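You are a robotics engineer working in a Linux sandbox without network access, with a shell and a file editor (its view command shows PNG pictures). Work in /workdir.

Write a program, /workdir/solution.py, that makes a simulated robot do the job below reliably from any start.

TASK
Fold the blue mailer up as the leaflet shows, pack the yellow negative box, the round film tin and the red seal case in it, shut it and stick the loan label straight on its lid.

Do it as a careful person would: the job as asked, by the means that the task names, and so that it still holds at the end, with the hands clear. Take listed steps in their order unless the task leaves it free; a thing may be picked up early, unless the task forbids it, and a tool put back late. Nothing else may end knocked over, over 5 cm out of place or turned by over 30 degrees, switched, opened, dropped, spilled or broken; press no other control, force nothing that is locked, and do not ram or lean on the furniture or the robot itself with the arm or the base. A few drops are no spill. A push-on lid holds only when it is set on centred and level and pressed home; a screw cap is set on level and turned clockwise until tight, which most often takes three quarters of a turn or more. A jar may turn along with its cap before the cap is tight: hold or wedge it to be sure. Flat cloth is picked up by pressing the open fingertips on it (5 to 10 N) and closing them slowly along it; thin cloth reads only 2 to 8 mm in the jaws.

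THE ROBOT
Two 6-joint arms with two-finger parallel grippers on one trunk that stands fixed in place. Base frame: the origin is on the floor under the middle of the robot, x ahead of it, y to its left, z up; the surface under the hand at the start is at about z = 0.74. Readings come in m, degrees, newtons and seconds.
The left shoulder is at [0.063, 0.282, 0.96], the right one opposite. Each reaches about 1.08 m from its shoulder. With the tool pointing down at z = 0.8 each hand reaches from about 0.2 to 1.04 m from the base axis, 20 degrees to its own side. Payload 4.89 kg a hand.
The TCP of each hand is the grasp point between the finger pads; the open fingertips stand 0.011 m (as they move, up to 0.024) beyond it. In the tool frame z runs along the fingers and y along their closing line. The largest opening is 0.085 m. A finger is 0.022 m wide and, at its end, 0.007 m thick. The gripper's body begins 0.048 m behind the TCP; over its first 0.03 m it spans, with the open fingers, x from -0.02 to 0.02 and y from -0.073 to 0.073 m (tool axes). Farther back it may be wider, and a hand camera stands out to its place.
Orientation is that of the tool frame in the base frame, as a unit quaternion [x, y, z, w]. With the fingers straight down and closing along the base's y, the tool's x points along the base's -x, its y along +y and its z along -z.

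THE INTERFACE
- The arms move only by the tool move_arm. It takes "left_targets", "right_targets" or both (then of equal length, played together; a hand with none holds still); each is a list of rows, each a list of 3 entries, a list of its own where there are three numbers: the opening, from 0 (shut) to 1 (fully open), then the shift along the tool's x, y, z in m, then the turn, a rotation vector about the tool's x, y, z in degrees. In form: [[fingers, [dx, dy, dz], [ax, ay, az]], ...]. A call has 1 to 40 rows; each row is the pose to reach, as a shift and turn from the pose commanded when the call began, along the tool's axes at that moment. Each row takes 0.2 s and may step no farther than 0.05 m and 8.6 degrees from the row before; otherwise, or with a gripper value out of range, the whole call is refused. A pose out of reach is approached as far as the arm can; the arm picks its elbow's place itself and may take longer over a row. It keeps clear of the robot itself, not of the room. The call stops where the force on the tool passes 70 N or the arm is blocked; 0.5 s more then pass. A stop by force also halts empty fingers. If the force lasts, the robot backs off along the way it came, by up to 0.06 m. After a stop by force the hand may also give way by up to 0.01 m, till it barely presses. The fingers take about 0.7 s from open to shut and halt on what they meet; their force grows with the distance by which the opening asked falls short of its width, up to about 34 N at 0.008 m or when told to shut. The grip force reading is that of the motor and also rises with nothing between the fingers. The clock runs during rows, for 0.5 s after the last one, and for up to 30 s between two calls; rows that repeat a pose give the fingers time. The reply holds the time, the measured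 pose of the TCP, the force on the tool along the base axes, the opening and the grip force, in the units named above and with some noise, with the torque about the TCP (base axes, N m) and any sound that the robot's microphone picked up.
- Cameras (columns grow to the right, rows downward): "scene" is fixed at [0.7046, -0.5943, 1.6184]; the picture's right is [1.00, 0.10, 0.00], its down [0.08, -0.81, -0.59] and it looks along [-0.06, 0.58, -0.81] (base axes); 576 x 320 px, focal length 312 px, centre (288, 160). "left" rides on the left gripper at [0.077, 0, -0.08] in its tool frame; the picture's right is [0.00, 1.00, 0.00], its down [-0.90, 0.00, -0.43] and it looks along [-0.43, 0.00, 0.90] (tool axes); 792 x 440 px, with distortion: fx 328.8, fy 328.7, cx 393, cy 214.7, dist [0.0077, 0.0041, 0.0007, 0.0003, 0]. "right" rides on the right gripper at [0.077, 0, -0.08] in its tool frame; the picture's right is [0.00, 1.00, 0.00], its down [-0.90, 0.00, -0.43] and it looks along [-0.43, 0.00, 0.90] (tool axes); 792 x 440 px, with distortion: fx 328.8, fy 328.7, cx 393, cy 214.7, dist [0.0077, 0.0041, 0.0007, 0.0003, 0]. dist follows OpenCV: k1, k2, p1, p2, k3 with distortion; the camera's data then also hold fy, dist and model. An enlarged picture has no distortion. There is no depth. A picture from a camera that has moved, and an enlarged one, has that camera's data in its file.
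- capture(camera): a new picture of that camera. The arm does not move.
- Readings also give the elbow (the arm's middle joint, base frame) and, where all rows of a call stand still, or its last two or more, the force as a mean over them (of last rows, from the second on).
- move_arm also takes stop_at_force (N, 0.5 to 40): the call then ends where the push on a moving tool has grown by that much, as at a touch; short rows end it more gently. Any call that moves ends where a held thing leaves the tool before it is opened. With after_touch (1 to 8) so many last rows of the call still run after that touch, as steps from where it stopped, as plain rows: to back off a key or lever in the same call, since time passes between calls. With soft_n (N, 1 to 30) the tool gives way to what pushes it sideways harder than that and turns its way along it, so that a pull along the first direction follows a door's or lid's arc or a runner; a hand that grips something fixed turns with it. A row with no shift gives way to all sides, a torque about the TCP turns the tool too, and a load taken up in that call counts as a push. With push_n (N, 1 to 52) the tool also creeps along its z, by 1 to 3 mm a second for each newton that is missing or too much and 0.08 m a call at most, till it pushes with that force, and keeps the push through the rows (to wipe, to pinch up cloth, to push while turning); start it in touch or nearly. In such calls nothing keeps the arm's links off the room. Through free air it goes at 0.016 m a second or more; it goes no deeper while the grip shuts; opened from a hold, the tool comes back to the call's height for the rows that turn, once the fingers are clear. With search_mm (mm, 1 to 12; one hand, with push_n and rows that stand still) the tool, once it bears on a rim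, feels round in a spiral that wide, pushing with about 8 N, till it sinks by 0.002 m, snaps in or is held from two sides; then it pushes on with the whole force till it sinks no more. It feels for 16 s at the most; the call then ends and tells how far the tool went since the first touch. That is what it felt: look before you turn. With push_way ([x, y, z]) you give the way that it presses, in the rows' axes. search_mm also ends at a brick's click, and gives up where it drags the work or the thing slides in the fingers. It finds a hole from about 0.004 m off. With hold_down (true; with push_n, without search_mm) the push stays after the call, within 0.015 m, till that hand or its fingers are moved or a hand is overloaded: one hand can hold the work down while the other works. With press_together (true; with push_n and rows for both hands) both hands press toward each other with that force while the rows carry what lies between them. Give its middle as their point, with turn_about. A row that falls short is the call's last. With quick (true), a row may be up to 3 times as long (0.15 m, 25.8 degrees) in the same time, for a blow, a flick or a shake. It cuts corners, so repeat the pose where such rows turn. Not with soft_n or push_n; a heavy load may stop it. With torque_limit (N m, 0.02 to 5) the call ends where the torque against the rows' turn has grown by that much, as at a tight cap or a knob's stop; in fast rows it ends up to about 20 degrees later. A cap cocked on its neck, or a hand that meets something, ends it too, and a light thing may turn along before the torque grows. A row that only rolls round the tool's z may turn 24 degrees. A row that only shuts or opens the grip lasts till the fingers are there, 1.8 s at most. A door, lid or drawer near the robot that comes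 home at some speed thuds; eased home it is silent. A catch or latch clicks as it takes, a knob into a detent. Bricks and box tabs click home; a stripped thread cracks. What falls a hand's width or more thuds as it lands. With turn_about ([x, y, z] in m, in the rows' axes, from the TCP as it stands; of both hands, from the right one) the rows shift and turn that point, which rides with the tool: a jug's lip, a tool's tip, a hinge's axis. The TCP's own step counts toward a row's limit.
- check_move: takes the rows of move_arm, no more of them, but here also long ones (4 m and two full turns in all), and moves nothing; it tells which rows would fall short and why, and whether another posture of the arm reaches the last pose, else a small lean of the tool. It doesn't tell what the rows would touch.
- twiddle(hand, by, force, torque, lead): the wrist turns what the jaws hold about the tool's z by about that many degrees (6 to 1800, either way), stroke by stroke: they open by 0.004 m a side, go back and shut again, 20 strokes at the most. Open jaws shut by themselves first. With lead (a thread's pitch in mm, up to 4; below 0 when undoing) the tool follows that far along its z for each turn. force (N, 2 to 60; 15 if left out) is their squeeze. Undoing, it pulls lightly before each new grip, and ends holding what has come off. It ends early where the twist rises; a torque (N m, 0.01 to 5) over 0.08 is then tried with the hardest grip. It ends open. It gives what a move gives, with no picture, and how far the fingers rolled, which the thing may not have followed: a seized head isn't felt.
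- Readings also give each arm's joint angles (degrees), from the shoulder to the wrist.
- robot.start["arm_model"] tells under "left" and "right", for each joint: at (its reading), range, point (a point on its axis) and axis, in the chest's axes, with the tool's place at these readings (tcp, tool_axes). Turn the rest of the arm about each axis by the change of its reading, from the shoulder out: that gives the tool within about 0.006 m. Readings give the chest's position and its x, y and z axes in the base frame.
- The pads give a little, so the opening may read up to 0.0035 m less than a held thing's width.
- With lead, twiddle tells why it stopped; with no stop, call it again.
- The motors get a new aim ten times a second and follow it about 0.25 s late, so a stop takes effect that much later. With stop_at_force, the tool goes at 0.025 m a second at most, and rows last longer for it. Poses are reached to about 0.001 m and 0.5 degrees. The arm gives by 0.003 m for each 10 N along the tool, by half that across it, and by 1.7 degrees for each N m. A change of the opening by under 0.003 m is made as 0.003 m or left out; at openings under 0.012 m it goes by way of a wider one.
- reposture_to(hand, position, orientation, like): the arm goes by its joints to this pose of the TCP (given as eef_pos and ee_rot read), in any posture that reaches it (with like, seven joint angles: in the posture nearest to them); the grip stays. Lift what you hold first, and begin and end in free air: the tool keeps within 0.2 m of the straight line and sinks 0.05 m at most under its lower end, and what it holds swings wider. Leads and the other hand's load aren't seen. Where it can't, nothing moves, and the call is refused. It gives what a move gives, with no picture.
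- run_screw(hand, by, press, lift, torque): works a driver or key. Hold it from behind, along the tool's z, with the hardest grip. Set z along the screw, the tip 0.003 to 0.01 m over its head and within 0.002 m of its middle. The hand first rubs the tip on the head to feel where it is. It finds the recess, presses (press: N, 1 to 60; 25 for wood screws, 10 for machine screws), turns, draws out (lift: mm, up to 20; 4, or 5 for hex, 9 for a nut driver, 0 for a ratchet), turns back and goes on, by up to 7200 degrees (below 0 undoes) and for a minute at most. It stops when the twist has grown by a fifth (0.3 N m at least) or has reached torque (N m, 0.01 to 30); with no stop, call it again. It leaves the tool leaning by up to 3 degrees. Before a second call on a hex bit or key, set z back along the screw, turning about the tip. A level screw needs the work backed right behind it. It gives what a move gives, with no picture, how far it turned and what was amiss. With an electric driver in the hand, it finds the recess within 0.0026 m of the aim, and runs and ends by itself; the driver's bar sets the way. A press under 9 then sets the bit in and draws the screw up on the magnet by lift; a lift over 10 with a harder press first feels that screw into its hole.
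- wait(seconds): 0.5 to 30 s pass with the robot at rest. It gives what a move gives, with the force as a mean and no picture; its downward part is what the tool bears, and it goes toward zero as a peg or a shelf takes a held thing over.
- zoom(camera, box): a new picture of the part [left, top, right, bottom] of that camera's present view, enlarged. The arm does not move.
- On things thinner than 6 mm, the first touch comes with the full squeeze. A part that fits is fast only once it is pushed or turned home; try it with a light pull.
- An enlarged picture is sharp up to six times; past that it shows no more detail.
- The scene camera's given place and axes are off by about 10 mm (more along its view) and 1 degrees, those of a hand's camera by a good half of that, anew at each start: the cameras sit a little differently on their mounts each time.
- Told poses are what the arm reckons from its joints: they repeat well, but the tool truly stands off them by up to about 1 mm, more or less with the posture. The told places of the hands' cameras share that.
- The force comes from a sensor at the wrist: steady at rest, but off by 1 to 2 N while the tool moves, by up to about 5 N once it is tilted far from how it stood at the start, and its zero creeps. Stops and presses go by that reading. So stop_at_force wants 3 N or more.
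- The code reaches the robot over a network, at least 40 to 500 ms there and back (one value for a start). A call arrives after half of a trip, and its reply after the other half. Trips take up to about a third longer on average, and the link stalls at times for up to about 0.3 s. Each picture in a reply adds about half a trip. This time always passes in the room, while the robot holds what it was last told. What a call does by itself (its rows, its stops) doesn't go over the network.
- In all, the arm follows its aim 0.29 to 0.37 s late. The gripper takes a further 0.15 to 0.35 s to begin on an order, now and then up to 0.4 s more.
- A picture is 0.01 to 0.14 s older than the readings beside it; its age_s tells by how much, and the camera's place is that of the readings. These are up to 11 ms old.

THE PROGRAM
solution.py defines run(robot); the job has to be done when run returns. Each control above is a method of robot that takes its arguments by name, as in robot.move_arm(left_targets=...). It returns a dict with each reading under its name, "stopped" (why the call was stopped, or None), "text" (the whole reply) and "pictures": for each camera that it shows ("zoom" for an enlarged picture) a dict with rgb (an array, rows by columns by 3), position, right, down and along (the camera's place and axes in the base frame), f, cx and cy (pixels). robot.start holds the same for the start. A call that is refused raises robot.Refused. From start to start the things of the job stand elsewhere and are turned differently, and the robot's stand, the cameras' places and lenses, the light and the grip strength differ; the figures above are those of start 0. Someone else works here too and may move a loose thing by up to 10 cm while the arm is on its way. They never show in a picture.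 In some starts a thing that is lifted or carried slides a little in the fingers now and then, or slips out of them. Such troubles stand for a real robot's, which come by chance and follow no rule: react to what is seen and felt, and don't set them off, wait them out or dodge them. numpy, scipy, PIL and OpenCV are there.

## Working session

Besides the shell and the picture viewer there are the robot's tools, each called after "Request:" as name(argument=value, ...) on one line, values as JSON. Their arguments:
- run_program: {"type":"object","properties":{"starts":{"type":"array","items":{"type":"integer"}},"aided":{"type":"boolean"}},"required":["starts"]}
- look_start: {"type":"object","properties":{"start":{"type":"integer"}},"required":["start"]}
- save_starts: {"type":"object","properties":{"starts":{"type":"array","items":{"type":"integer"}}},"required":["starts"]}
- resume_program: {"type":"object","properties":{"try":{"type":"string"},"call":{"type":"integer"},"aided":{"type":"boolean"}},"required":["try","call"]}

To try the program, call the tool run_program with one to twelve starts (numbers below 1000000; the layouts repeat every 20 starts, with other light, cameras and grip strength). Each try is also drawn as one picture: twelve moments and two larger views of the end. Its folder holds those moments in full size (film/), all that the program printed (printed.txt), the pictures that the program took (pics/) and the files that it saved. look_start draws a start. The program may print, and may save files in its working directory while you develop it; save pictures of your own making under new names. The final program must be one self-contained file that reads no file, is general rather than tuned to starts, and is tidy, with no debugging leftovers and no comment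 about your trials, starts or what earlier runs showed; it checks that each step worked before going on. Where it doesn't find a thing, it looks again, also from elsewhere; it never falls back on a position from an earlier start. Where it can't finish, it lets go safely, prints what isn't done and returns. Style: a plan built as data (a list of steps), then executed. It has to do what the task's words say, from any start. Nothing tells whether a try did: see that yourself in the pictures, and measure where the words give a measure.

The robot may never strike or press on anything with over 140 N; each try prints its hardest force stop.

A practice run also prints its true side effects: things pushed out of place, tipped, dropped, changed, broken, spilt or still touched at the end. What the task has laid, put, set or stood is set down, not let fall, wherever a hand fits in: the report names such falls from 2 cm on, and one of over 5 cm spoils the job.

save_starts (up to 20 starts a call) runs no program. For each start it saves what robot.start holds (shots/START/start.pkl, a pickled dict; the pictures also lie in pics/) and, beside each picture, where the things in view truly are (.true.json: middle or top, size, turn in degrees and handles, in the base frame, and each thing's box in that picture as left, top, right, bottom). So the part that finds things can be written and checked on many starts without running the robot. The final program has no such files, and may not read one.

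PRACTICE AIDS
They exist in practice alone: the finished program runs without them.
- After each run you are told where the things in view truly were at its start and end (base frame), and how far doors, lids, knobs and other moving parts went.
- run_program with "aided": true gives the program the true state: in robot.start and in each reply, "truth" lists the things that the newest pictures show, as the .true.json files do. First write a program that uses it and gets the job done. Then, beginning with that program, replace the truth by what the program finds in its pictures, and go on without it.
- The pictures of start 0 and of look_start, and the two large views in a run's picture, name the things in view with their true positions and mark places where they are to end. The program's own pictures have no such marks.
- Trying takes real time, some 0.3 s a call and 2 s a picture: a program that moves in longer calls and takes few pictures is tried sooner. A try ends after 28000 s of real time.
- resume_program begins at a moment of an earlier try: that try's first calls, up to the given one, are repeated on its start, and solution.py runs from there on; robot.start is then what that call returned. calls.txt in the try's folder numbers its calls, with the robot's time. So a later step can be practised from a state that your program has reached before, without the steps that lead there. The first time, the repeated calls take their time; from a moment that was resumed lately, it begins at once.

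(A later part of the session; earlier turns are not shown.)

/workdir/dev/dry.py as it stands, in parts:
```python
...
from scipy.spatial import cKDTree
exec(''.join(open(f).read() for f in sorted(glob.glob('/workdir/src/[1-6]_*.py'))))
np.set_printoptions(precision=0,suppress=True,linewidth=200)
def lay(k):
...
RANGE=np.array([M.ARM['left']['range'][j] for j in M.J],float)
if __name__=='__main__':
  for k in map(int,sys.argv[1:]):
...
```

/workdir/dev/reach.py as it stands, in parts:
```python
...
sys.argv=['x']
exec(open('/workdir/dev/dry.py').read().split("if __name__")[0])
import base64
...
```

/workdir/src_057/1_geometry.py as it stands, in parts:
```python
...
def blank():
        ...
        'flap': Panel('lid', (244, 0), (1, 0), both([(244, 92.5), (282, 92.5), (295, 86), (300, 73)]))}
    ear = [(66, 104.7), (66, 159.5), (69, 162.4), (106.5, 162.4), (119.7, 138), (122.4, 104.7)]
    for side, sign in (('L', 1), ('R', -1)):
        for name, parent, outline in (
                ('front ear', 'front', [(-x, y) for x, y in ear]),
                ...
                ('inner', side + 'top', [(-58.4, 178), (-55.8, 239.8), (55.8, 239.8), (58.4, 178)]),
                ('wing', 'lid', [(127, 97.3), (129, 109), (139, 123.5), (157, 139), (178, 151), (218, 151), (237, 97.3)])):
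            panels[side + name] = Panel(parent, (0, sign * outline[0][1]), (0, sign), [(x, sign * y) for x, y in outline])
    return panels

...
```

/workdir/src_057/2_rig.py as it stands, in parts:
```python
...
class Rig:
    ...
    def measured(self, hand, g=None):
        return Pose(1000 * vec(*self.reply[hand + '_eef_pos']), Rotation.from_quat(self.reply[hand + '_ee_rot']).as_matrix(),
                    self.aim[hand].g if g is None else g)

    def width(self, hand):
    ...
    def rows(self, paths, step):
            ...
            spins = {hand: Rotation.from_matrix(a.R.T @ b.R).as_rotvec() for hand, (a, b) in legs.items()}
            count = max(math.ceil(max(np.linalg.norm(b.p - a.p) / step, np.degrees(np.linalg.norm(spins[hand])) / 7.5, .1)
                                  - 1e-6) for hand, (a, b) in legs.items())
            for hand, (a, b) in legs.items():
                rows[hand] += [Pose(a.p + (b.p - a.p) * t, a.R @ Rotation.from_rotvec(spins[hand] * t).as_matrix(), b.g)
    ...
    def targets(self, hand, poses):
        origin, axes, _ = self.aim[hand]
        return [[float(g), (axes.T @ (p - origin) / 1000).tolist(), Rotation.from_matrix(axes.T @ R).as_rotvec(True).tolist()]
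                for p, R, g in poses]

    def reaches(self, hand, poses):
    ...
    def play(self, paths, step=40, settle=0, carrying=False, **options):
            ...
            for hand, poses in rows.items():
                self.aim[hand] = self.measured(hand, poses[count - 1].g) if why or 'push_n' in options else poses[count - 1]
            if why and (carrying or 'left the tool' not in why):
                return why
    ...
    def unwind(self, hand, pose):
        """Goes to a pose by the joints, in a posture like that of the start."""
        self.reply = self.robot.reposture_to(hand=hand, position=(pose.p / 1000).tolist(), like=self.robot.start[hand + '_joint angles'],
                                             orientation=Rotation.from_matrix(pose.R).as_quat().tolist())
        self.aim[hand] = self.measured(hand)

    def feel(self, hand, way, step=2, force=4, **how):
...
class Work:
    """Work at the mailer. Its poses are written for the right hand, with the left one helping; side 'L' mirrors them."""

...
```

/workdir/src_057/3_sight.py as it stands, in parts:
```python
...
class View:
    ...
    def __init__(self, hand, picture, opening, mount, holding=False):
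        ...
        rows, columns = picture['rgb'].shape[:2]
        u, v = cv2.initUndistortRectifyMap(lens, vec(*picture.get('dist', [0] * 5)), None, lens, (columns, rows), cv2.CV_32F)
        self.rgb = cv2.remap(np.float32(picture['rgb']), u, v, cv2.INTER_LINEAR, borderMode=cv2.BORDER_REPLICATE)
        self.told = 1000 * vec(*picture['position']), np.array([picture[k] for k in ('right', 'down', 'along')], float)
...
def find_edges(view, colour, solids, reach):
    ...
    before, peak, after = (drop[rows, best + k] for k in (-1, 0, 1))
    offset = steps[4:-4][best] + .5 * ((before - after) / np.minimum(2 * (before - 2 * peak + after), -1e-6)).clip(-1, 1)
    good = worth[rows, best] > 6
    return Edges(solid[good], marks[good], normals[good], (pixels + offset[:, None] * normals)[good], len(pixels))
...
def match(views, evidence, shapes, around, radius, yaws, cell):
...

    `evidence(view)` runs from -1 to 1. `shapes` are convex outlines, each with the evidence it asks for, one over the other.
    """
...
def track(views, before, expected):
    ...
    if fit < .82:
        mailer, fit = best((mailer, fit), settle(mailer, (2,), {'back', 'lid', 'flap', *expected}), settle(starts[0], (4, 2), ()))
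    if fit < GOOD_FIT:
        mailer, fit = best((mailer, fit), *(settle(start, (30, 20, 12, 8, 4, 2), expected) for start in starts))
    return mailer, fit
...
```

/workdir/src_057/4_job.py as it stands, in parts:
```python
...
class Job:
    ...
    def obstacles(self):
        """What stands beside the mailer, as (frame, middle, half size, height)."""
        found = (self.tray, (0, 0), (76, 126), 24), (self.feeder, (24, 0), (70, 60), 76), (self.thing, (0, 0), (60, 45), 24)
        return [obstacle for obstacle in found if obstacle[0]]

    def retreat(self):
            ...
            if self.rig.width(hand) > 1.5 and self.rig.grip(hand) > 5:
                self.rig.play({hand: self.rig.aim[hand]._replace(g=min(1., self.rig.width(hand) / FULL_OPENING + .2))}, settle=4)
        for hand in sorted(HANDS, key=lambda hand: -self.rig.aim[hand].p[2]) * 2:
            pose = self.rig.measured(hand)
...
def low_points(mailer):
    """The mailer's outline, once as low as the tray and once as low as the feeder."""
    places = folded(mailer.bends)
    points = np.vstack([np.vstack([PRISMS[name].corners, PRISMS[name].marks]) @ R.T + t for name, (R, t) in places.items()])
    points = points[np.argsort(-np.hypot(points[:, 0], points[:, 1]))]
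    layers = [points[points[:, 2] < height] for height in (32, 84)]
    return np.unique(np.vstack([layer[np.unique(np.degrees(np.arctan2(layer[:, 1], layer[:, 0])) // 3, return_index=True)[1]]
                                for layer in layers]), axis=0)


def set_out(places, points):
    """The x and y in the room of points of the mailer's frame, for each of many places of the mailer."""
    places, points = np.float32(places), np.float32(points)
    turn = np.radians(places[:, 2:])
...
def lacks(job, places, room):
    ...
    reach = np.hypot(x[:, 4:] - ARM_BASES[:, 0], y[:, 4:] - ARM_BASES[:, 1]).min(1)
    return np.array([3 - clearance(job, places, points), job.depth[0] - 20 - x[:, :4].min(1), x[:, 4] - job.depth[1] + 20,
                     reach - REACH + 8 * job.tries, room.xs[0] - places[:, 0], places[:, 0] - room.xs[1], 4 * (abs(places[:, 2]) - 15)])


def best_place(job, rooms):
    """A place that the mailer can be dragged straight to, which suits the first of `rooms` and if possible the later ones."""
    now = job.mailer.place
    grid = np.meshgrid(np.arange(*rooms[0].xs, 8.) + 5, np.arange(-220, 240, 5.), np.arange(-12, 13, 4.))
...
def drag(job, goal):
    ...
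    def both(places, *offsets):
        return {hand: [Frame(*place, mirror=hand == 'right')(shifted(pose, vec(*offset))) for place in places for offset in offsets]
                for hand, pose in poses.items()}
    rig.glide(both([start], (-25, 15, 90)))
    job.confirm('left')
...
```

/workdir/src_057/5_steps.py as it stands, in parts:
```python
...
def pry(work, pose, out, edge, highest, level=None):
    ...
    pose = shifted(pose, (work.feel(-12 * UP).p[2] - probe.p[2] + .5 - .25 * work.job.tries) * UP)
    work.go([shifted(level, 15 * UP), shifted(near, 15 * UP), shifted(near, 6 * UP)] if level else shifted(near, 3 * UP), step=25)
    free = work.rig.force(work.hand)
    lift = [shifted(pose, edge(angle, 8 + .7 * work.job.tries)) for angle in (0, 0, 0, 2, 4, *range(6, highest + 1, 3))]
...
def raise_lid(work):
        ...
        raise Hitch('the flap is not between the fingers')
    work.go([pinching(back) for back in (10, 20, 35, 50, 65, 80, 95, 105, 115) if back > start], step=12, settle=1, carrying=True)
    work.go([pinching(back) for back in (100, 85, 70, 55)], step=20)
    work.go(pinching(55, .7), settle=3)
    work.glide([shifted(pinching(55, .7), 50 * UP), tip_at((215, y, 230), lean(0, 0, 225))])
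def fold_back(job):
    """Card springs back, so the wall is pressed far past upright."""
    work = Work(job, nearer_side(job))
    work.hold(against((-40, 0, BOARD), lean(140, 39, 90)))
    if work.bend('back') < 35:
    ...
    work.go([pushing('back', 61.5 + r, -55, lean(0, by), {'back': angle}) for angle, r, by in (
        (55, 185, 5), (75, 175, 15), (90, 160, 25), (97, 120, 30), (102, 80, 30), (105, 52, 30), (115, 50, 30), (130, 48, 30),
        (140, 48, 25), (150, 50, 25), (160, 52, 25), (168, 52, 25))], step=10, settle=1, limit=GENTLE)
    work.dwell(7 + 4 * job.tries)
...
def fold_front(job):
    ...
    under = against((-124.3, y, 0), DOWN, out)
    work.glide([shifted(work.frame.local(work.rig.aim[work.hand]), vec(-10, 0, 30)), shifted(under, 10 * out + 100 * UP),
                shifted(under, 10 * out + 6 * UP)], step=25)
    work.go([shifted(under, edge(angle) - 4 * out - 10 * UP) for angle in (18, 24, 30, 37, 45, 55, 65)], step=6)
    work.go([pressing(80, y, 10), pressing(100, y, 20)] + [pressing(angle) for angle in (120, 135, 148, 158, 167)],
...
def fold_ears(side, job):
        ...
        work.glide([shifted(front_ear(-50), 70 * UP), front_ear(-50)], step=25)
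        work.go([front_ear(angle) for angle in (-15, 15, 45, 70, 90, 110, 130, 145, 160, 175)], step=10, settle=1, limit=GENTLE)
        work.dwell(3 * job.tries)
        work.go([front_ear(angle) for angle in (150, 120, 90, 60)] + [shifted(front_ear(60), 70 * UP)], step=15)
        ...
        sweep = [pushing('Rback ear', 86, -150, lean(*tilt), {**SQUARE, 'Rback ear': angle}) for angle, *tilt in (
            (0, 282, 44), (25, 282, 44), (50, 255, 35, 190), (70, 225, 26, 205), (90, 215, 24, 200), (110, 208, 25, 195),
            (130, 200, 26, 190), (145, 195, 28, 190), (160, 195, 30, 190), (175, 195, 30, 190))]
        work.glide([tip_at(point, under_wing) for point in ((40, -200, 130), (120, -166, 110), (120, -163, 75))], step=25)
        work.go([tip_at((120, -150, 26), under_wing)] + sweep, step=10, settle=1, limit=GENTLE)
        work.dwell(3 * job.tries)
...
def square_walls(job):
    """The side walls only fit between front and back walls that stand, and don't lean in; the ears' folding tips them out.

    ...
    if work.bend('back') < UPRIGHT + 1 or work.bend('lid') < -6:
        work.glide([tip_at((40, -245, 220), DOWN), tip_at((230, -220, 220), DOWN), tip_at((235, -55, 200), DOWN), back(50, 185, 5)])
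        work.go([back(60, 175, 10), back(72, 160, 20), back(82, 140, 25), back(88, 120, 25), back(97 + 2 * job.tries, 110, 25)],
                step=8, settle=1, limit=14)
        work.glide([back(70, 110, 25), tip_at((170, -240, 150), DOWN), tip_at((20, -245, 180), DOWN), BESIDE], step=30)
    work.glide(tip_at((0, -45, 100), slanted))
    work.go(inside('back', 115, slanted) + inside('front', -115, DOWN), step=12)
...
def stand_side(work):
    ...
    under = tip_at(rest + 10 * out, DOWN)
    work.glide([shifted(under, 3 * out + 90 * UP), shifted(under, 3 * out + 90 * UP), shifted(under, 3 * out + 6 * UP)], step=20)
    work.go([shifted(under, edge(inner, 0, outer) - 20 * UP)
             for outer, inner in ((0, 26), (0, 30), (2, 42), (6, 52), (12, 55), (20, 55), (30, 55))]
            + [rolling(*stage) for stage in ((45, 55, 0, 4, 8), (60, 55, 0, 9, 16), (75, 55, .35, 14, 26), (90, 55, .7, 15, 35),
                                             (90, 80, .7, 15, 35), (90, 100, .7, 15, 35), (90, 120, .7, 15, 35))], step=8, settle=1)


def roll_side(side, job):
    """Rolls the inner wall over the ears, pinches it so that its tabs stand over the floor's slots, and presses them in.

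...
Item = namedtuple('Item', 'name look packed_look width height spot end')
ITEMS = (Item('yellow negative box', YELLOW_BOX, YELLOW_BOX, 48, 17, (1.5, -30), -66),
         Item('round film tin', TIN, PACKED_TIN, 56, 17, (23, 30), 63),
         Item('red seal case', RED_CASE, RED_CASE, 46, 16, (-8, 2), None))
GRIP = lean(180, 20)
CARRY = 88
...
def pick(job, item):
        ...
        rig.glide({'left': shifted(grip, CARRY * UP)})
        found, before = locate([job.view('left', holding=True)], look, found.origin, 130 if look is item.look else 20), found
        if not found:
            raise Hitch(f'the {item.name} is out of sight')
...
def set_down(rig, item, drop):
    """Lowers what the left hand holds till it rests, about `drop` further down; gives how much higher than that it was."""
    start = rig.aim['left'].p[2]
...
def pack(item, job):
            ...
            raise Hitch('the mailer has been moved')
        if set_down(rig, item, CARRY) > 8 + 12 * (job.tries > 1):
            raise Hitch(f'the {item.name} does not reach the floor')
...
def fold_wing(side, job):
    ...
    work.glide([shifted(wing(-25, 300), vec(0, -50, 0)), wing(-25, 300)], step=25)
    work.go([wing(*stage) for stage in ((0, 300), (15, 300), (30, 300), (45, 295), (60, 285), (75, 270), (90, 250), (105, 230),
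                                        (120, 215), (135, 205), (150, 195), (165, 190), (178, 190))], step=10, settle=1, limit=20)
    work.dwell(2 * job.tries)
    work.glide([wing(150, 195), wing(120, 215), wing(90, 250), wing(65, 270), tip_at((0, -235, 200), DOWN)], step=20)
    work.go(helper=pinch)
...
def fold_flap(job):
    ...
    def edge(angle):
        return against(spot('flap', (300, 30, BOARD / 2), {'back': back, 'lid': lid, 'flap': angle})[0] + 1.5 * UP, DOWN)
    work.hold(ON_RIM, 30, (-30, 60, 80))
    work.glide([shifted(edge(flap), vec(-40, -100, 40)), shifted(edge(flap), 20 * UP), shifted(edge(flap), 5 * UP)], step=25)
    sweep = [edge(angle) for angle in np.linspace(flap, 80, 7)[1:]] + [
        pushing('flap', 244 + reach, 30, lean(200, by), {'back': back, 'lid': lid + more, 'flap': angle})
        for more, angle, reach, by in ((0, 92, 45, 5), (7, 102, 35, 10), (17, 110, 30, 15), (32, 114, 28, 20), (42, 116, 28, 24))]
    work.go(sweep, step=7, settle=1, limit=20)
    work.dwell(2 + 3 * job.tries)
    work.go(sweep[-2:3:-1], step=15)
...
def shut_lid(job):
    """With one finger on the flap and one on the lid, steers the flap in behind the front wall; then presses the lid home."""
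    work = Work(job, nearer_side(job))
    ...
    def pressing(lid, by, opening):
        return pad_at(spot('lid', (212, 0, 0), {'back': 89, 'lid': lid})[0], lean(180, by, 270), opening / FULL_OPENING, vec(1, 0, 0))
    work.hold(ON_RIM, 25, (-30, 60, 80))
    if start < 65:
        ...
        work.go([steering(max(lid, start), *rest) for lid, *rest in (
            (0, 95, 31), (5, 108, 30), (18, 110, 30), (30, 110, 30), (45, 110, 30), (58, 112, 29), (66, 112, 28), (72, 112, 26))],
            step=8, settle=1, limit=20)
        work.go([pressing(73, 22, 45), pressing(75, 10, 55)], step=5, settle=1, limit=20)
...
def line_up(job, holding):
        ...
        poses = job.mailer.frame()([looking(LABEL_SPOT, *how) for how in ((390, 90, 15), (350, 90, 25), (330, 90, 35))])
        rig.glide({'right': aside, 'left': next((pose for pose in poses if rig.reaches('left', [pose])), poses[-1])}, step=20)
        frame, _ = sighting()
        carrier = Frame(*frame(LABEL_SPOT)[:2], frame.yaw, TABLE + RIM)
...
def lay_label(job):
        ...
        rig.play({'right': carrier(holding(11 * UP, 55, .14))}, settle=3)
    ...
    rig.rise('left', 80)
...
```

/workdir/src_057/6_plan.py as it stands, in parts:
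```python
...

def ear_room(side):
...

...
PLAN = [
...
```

```bash
cd /workdir && cat > dev/tidy1.py <<'E'
exec(open('/workdir/dev/ed.py').read())
# geometry
sub(G,"""    ear = [(66, 104.7), (66, 159.5), (69, 162.4), (106.5, 162.4), (119.7, 138), (122.4, 104.7)]
""","""    ear = [(66, 104.7), (66, 159.5), (69, 162.4), (106.5, 162.4), (119.7, 138), (122.4, 104.7)]
    wing = [(127, 97.3), (129, 109), (139, 123.5), (157, 139), (178, 151), (218, 151), (237, 97.3)]
""")
sub(G,"""                ('wing', 'lid', [(127, 97.3), (129, 109), (139, 123.5), (157, 139), (178, 151), (218, 151), (237, 97.3)])):
            panels[side + name] = Panel(parent, (0, sign * outline[0][1]), (0, sign), [(x, sign * y) for x, y in outline])
""","""                ('wing', 'lid', wing)):
            outline = [(x, sign * y) for x, y in outline]
            panels[side + name] = Panel(parent, (0, outline[0][1]), (0, sign), outline)
""")
# rig
sub(R,"""        return Pose(1000 * vec(*self.reply[hand + '_eef_pos']), Rotation.from_quat(self.reply[hand + '_ee_rot']).as_matrix(),
                    self.aim[hand].g if g is None else g)
""","""        R = Rotation.from_quat(self.reply[hand + '_ee_rot']).as_matrix()
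        return Pose(1000 * vec(*self.reply[hand + '_eef_pos']), R, self.aim[hand].g if g is None else g)
""")
sub(R,"""            count = max(math.ceil(max(np.linalg.norm(b.p - a.p) / step, np.degrees(np.linalg.norm(spins[hand])) / 7.5, .1)
                                  - 1e-6) for hand, (a, b) in legs.items())
""","""            length = max(np.linalg.norm(b.p - a.p) for a, b in legs.values())
            angle = np.degrees(max(map(np.linalg.norm, spins.values())))
            count = math.ceil(max(length / step, angle / 7.5, .1) - 1e-6)
""")
sub(R,"""        return [[float(g), (axes.T @ (p - origin) / 1000).tolist(), Rotation.from_matrix(axes.T @ R).as_rotvec(True).tolist()]
                for p, R, g in poses]
""","""        return [[float(g), (axes.T @ (p - origin) / 1000).tolist(),
                 Rotation.from_matrix(axes.T @ R).as_rotvec(True).tolist()] for p, R, g in poses]
""")
sub(R,"""                self.aim[hand] = self.measured(hand, poses[count - 1].g) if why or 'push_n' in options else poses[count - 1]
""","""                last = poses[count - 1]
                self.aim[hand] = self.measured(hand, last.g) if why or 'push_n' in options else last
""")
sub(R,"""        self.reply = self.robot.reposture_to(hand=hand, position=(pose.p / 1000).tolist(), like=self.robot.start[hand + '_joint angles'],
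                                             orientation=Rotation.from_matrix(pose.R).as_quat().tolist())
""","""        self.reply = self.robot.reposture_to(
            hand=hand, position=(pose.p / 1000).tolist(), orientation=Rotation.from_matrix(pose.R).as_quat().tolist(),
            like=self.robot.start[hand + '_joint angles'])
""")
sub(R,"Its poses are written for the right hand, with the left one helping; side 'L' mirrors them.","Poses are written for the right hand, with the left one helping; side 'L' mirrors them.")
# sight
sub(S,"""        u, v = cv2.initUndistortRectifyMap(lens, vec(*picture.get('dist', [0] * 5)), None, lens, (columns, rows), cv2.CV_32F)
""","""        distortion = vec(*picture.get('dist', [0] * 5))
        u, v = cv2.initUndistortRectifyMap(lens, distortion, None, lens, (columns, rows), cv2.CV_32F)
""")
sub(S,"""    offset = steps[4:-4][best] + .5 * ((before - after) / np.minimum(2 * (before - 2 * peak + after), -1e-6)).clip(-1, 1)
""","""    vertex = (before - after) / np.minimum(2 * (before - 2 * peak + after), -1e-6)
    offset = steps[4:-4][best] + .5 * vertex.clip(-1, 1)
""")
sub(S,"`shapes` are convex outlines, each with the evidence it asks for, one over the other.","`shapes` are convex outlines, one over the other, each with the evidence\n    that it asks for.")
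sub(S,"""        mailer, fit = best((mailer, fit), settle(mailer, (2,), {'back', 'lid', 'flap', *expected}), settle(starts[0], (4, 2), ()))
""","""        mailer, fit = best((mailer, fit), settle(mailer, (2,), {'back', 'lid', 'flap', *expected}),
                           settle(starts[0], (4, 2), ()))
""")
# job
sub(J,"""        found = (self.tray, (0, 0), (76, 126), 24), (self.feeder, (24, 0), (70, 60), 76), (self.thing, (0, 0), (60, 45), 24)
""","""        found = ((self.tray, (0, 0), (76, 126), 24), (self.feeder, (24, 0), (70, 60), 76),
                 (self.thing, (0, 0), (60, 45), 24))
""")
sub(J,"""                self.rig.play({hand: self.rig.aim[hand]._replace(g=min(1., self.rig.width(hand) / FULL_OPENING + .2))}, settle=4)
""","""                wider = min(1., self.rig.width(hand) / FULL_OPENING + .2)
                self.rig.play({hand: self.rig.aim[hand]._replace(g=wider)}, settle=4)
""")
between(J,"    places = folded(mailer.bends)\n    points = np.vstack([np.vstack([PRISMS","\n\ndef set_out","""    points = np.vstack([np.vstack([PRISMS[name].corners, PRISMS[name].marks]) @ R.T + t
                        for name, (R, t) in folded(mailer.bends).items()])
    points = points[np.argsort(-np.hypot(points[:, 0], points[:, 1]))]

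    def outermost(layer):
        sectors = np.degrees(np.arctan2(layer[:, 1], layer[:, 0])) // 3
        return layer[np.unique(sectors, return_index=True)[1]]
    return np.unique(np.vstack([outermost(points[points[:, 2] < height]) for height in (32, 84)]), axis=0)
""")
between(J,"    return np.array([3 - clearance(job","\n\ndef best_place","""    return np.array([3 - clearance(job, places, points),
                     job.depth[0] - 20 - x[:, :4].min(1), x[:, 4] - job.depth[1] + 20,
                     reach - REACH + 8 * job.tries,
                     room.xs[0] - places[:, 0], places[:, 0] - room.xs[1],
                     4 * (abs(places[:, 2]) - 15)])
""")
sub(J,"A place that the mailer can be dragged straight to, which suits the first of `rooms` and if possible the later ones.","A place to drag the mailer straight to, which suits the first of `rooms` and if possible the later ones.")
sub(J,"""        return {hand: [Frame(*place, mirror=hand == 'right')(shifted(pose, vec(*offset))) for place in places for offset in offsets]
                for hand, pose in poses.items()}
""","""        return {hand: [Frame(*place, mirror=hand == 'right')(shifted(pose, vec(*offset)))
                       for place in places for offset in offsets] for hand, pose in poses.items()}
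""")
# steps
sub(T,"""    work.go([shifted(level, 15 * UP), shifted(near, 15 * UP), shifted(near, 6 * UP)] if level else shifted(near, 3 * UP), step=25)
""","""    hop = [shifted(level, 15 * UP), shifted(near, 15 * UP), shifted(near, 6 * UP)] if level else shifted(near, 3 * UP)
    work.go(hop, step=25)
""")
sub(T,"""if back > start], step=12, settle=1, carrying=True)
""","""if back > start],
            step=12, settle=1, carrying=True)
""")
sub(T,"""        (55, 185, 5), (75, 175, 15), (90, 160, 25), (97, 120, 30), (102, 80, 30), (105, 52, 30), (115, 50, 30), (130, 48, 30),
        (140, 48, 25),""","""        (55, 185, 5), (75, 175, 15), (90, 160, 25), (97, 120, 30), (102, 80, 30), (105, 52, 30), (115, 50, 30),
        (130, 48, 30), (140, 48, 25),""")
sub(T,"""    work.glide([shifted(work.frame.local(work.rig.aim[work.hand]), vec(-10, 0, 30)), shifted(under, 10 * out + 100 * UP),
                shifted(under, 10 * out + 6 * UP)], step=25)
""","""    work.glide([shifted(work.frame.local(work.rig.aim[work.hand]), vec(-10, 0, 30)),
                shifted(under, 10 * out + 100 * UP), shifted(under, 10 * out + 6 * UP)], step=25)
""")
sub(T,"""(-15, 15, 45, 70, 90, 110, 130, 145, 160, 175)], step=10, settle=1, limit=GENTLE)""","""(-15, 15, 45, 70, 90, 110, 130, 145, 160, 175)],
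                step=10, settle=1, limit=GENTLE)""")
sub(T,"""(70, 225, 26, 205), (90, 215, 24, 200), (110, 208, 25, 195),
            (130, 200, 26, 190),""","""(70, 225, 26, 205), (90, 215, 24, 200),
            (110, 208, 25, 195), (130, 200, 26, 190),""")
sub(T,"""(120, -163, 75))], step=25)""","""(120, -163, 75))],
                   step=25)""")
between(T,'''    """The side walls only fit between''','''    work = Work(job, nearer_side(job))
    slanted''','''    """The side walls only fit between front and back walls that stand upright; folding the ears tips these out.

    They are pushed in till their ears meet the floor, which straightens the lid too, and then eased back from inside.
    """
''')
sub(T,"""tip_at((235, -55, 200), DOWN), back(50, 185, 5)])
        work.go([back(60, 175, 10), back(72, 160, 20), back(82, 140, 25), back(88, 120, 25), back(97 + 2 * job.tries, 110, 25)],
                step=8, settle=1, limit=14)
""","""tip_at((235, -55, 200), DOWN),
                    back(50, 185, 5)])
        work.go([back(60, 175, 10), back(72, 160, 20), back(82, 140, 25), back(88, 120, 25),
                 back(97 + 2 * job.tries, 110, 25)], step=8, settle=1, limit=14)
""")
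sub(T,"""    work.glide([shifted(under, 3 * out + 90 * UP), shifted(under, 3 * out + 90 * UP), shifted(under, 3 * out + 6 * UP)], step=20)
    work.go([shifted(under, edge(inner, 0, outer) - 20 * UP)
             for outer, inner in ((0, 26), (0, 30), (2, 42), (6, 52), (12, 55), (20, 55), (30, 55))]
            + [rolling(*stage) for stage in ((45, 55, 0, 4, 8), (60, 55, 0, 9, 16), (75, 55, .35, 14, 26), (90, 55, .7, 15, 35),
                                             (90, 80, .7, 15, 35), (90, 100, .7, 15, 35), (90, 120, .7, 15, 35))], step=8, settle=1)
""","""    work.glide([shifted(under, 3 * out + height * UP) for height in (90, 90, 6)], step=20)
    lifting = [shifted(under, edge(inner, 0, outer) - 20 * UP)
               for outer, inner in ((0, 26), (0, 30), (2, 42), (6, 52), (12, 55), (20, 55), (30, 55))]
    standing = [rolling(45, 55, 0, 4, 8), rolling(60, 55, 0, 9, 16), rolling(75, 55, .35, 14, 26)]
    work.go(lifting + standing + [rolling(90, inner, .7, 15, 35) for inner in (55, 80, 100, 120)], step=8, settle=1)
""")
sub(T,"Rolls the inner wall over the ears, pinches it so that its tabs stand over the floor's slots, and presses them in.","Rolls the inner wall over the ears, pinches it till its tabs are over the floor's slots, and presses them in.")
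sub(T,"""        found, before = locate([job.view('left', holding=True)], look, found.origin, 130 if look is item.look else 20), found
""","""        before, radius = found, 130 if look is item.look else 20
        found = locate([job.view('left', holding=True)], look, before.origin, radius)
""")
sub(T,"Lowers what the left hand holds till it rests, about `drop` further down; gives how much higher than that it was.","Lowers what the left hand holds till it rests, about `drop` further down; gives how much sooner it did.")
sub(T,"""    work.go([wing(*stage) for stage in ((0, 300), (15, 300), (30, 300), (45, 295), (60, 285), (75, 270), (90, 250), (105, 230),
                                        (120, 215), (135, 205), (150, 195), (165, 190), (178, 190))], step=10, settle=1, limit=20)
""","""    work.go([wing(*stage) for stage in (
        (0, 300), (15, 300), (30, 300), (45, 295), (60, 285), (75, 270), (90, 250), (105, 230), (120, 215), (135, 205),
        (150, 195), (165, 190), (178, 190))], step=10, settle=1, limit=20)
""")
sub(T,"""        return against(spot('flap', (300, 30, BOARD / 2), {'back': back, 'lid': lid, 'flap': angle})[0] + 1.5 * UP, DOWN)
""","""        point, _ = spot('flap', (300, 30, BOARD / 2), {'back': back, 'lid': lid, 'flap': angle})
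        return against(point + 1.5 * UP, DOWN)
""")
sub(T,"""    work.glide([shifted(edge(flap), vec(-40, -100, 40)), shifted(edge(flap), 20 * UP), shifted(edge(flap), 5 * UP)], step=25)
""","""    work.glide([shifted(edge(flap), offset) for offset in (vec(-40, -100, 40), 20 * UP, 5 * UP)], step=25)
""")
sub(T,"""        for more, angle, reach, by in ((0, 92, 45, 5), (7, 102, 35, 10), (17, 110, 30, 15), (32, 114, 28, 20), (42, 116, 28, 24))]
""","""        for more, angle, reach, by in (
            (0, 92, 45, 5), (7, 102, 35, 10), (17, 110, 30, 15), (32, 114, 28, 20), (42, 116, 28, 24))]
""")
sub(T,"With one finger on the flap and one on the lid, steers the flap in behind the front wall; then presses the lid home.","With one finger on the flap and one on the lid, steers the flap in behind the front wall and presses it home.")
sub(T,"""        return pad_at(spot('lid', (212, 0, 0), {'back': 89, 'lid': lid})[0], lean(180, by, 270), opening / FULL_OPENING, vec(1, 0, 0))
""","""        point, _ = spot('lid', (212, 0, 0), {'back': 89, 'lid': lid})
        return pad_at(point, lean(180, by, 270), opening / FULL_OPENING, vec(1, 0, 0))
""")
sub(T,"""(58, 112, 29), (66, 112, 28), (72, 112, 26))],
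            step=8,""","""(58, 112, 29), (66, 112, 28),
            (72, 112, 26))], step=8,""")
sub(T,"""        rig.glide({'right': aside, 'left': next((pose for pose in poses if rig.reaches('left', [pose])), poses[-1])}, step=20)
""","""        watching = next((pose for pose in poses if rig.reaches('left', [pose])), poses[-1])
        rig.glide({'right': aside, 'left': watching}, step=20)
""")
sub(T,"""        rig.play({'right': [carrier(holding(offset, 55, .14)) for offset in ((-8, 0, 12), (-26, 0, 14), (-50, 0, 20))]}, step=5)
""","""        way_off = [carrier(holding(offset, 55, .14)) for offset in ((-8, 0, 12), (-26, 0, 14), (-50, 0, 20))]
        rig.play({'right': way_off}, step=5)
""")
sub(T,"> 8 + 12 * (job.tries > 1):","> 12 + 10 * (job.tries > 1):")
# plan
between(P,"    Step('fold the front wall up'","    Step('fold the flap in'","""    Step('fold the front wall up', fold_front, bent(4, front=84), FRONT_ROOM,
         {'front': 85, 'Lfront ear': -30, 'Rfront ear': -30}),
    ear_step('right', 'R'),
    ear_step('left', 'L'),
    Step('stand the front and back walls upright', square_walls, squared, WALL_ROOM,
         {'front': 88, 'back': 88, 'lid': 0}),
    roll_step('left', 'L'),
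    roll_step('right', 'R'),
    pack_step(NEGATIVES),
    slide_step(NEGATIVES),
    pack_step(FILM),
    slide_step(FILM),
    pack_step(SEAL),
    wing_step('right', 'R'),
    wing_step('left', 'L'),
""")
sub(P,"""PLAN = [
""","""

def ear_step(name, side):
    ears = {side + 'front ear': EAR_IN, side + 'back ear': EAR_IN}
    room = Room(ground(side, (-110, 10, 232, 60), (10, 170, 266, 45), (-110, 160, 172, 0)), 150, (500, 700))
    return Step(f'fold the {name} ears in', partial(fold_ears, side), bent(2, **ears), room,
                {'front': 80, 'back': 75, side + 'front ear': 88, side + 'back ear': 86})


def roll_step(name, side):
    room = Room(ground(side, (-16, 16, 266, 0), (-22, 22, 308, 75)), 150, (500, 700))
    return Step(f'roll the {name} wall in', partial(roll_side, side), partial(locked, side), room,
                {'front': 88, 'back': 88, side + 'outer': 90, side + 'top': 90, side + 'inner': 90})


def pack_step(item):
    return Step(f'pack the {item.name}', partial(pack, item), partial(stowed, item), PACK_ROOM, {})


def slide_step(item):
    return Step(f'slide the {item.name} to its end', partial(slide, item), partial(slid, item), None, {})


def wing_step(name, side):
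    return Step(f'fold the {name} wing in', partial(fold_wing, side), bent(2, **{side + 'wing': 83}), None,
                {side + 'wing': 90, 'lid': 0})


PLAN = [
""")
between(P,"def ear_room(side)","WALL_ROOM =","")
between(T,"ITEMS = (Item(","GRIP = lean","""NEGATIVES = Item('yellow negative box', YELLOW_BOX, YELLOW_BOX, 48, 17, (1.5, -30), -66)
FILM = Item('round film tin', TIN, PACKED_TIN, 56, 17, (23, 30), 63)
SEAL = Item('red seal case', RED_CASE, RED_CASE, 46, 16, (-8, 2), None)
""")
E
python3 dev/tidy1.py && awk 'length>120 {print FILENAME":"FNR": "$0}' src/*.py; grep -n ITEMS src/*.py dev/*.py | cut -c1-90
cat > dev/same.py <<'E'
import sys,pickle,hashlib
s=open('/workdir/dev/dry.py').read().split("if __name__")[0].replace('/workdir/src/',f'/workdir/{sys.argv[1]}/')
exec(s)
for k in (10,9,12):
    robot,job,times=dry(k)
    A=np.array([np.r_[P[h][0],P[h][1].ravel(),P[h][2]] for _,P,_,_ in robot.rows for h in HANDS]); print(k,A.shape,hashlib.md5((A.round(4)+0.).tobytes()).hexdigest())
E
sed -i "s/^np.set_printoptions(precision=0/if 'ITEMS' not in globals(): ITEMS=(NEGATIVES,FILM,SEAL)\nnp.set_printoptions(precision=0/" dev/dry.py
echo "ITEMS=(NEGATIVES,FILM,SEAL)" >> dev/off.py
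python3 dev/same.py src_057; python3 dev/same.py src
```

```text
dev/dry.py:46:    for it in ITEMS:
dev/dry.py:63:    for it,y in zip(ITEMS,(80,0,-81)): W[it.name]=(*F(vec(0,y,0))[:2],wrap(F
dev/dry.py:71:        for it in ITEMS:
dev/pack.py:1:ITEMS = {'yellow negative box': (48, (3.5, -30), -64), 'round film tin': (56
dev/pack.py:4:    print(tag, [(n[:1], B.local(1000*np.array(T[n]['centre'])).round().tolis
dev/pack.py:11:    w, (X, Y), Y2 = ITEMS[n]; h = 'left'
dev/reach.py:20:        for it in ITEMS:
dev/tidy1.py:223:between(T,"ITEMS = (Item(","GRIP = lean","""NEGATIVES = Item('yellow nega
10 (6106, 13) e8970242dcbf384725a80f4a24ef2bba
9 (6122, 13) 0799959ff1a32e8abd980e36090d2b54
12 (6282, 13) 1ba502fb577aaefe9afe7a90df1b05c8
10 (6106, 13) e8970242dcbf384725a80f4a24ef2bba
9 (6122, 13) 0799959ff1a32e8abd980e36090d2b54
12 (6282, 13) 1ba502fb577aaefe9afe7a90df1b05c8
```

```bash
cd /workdir && python3 dev/build.py
```

```text
(no output)
```

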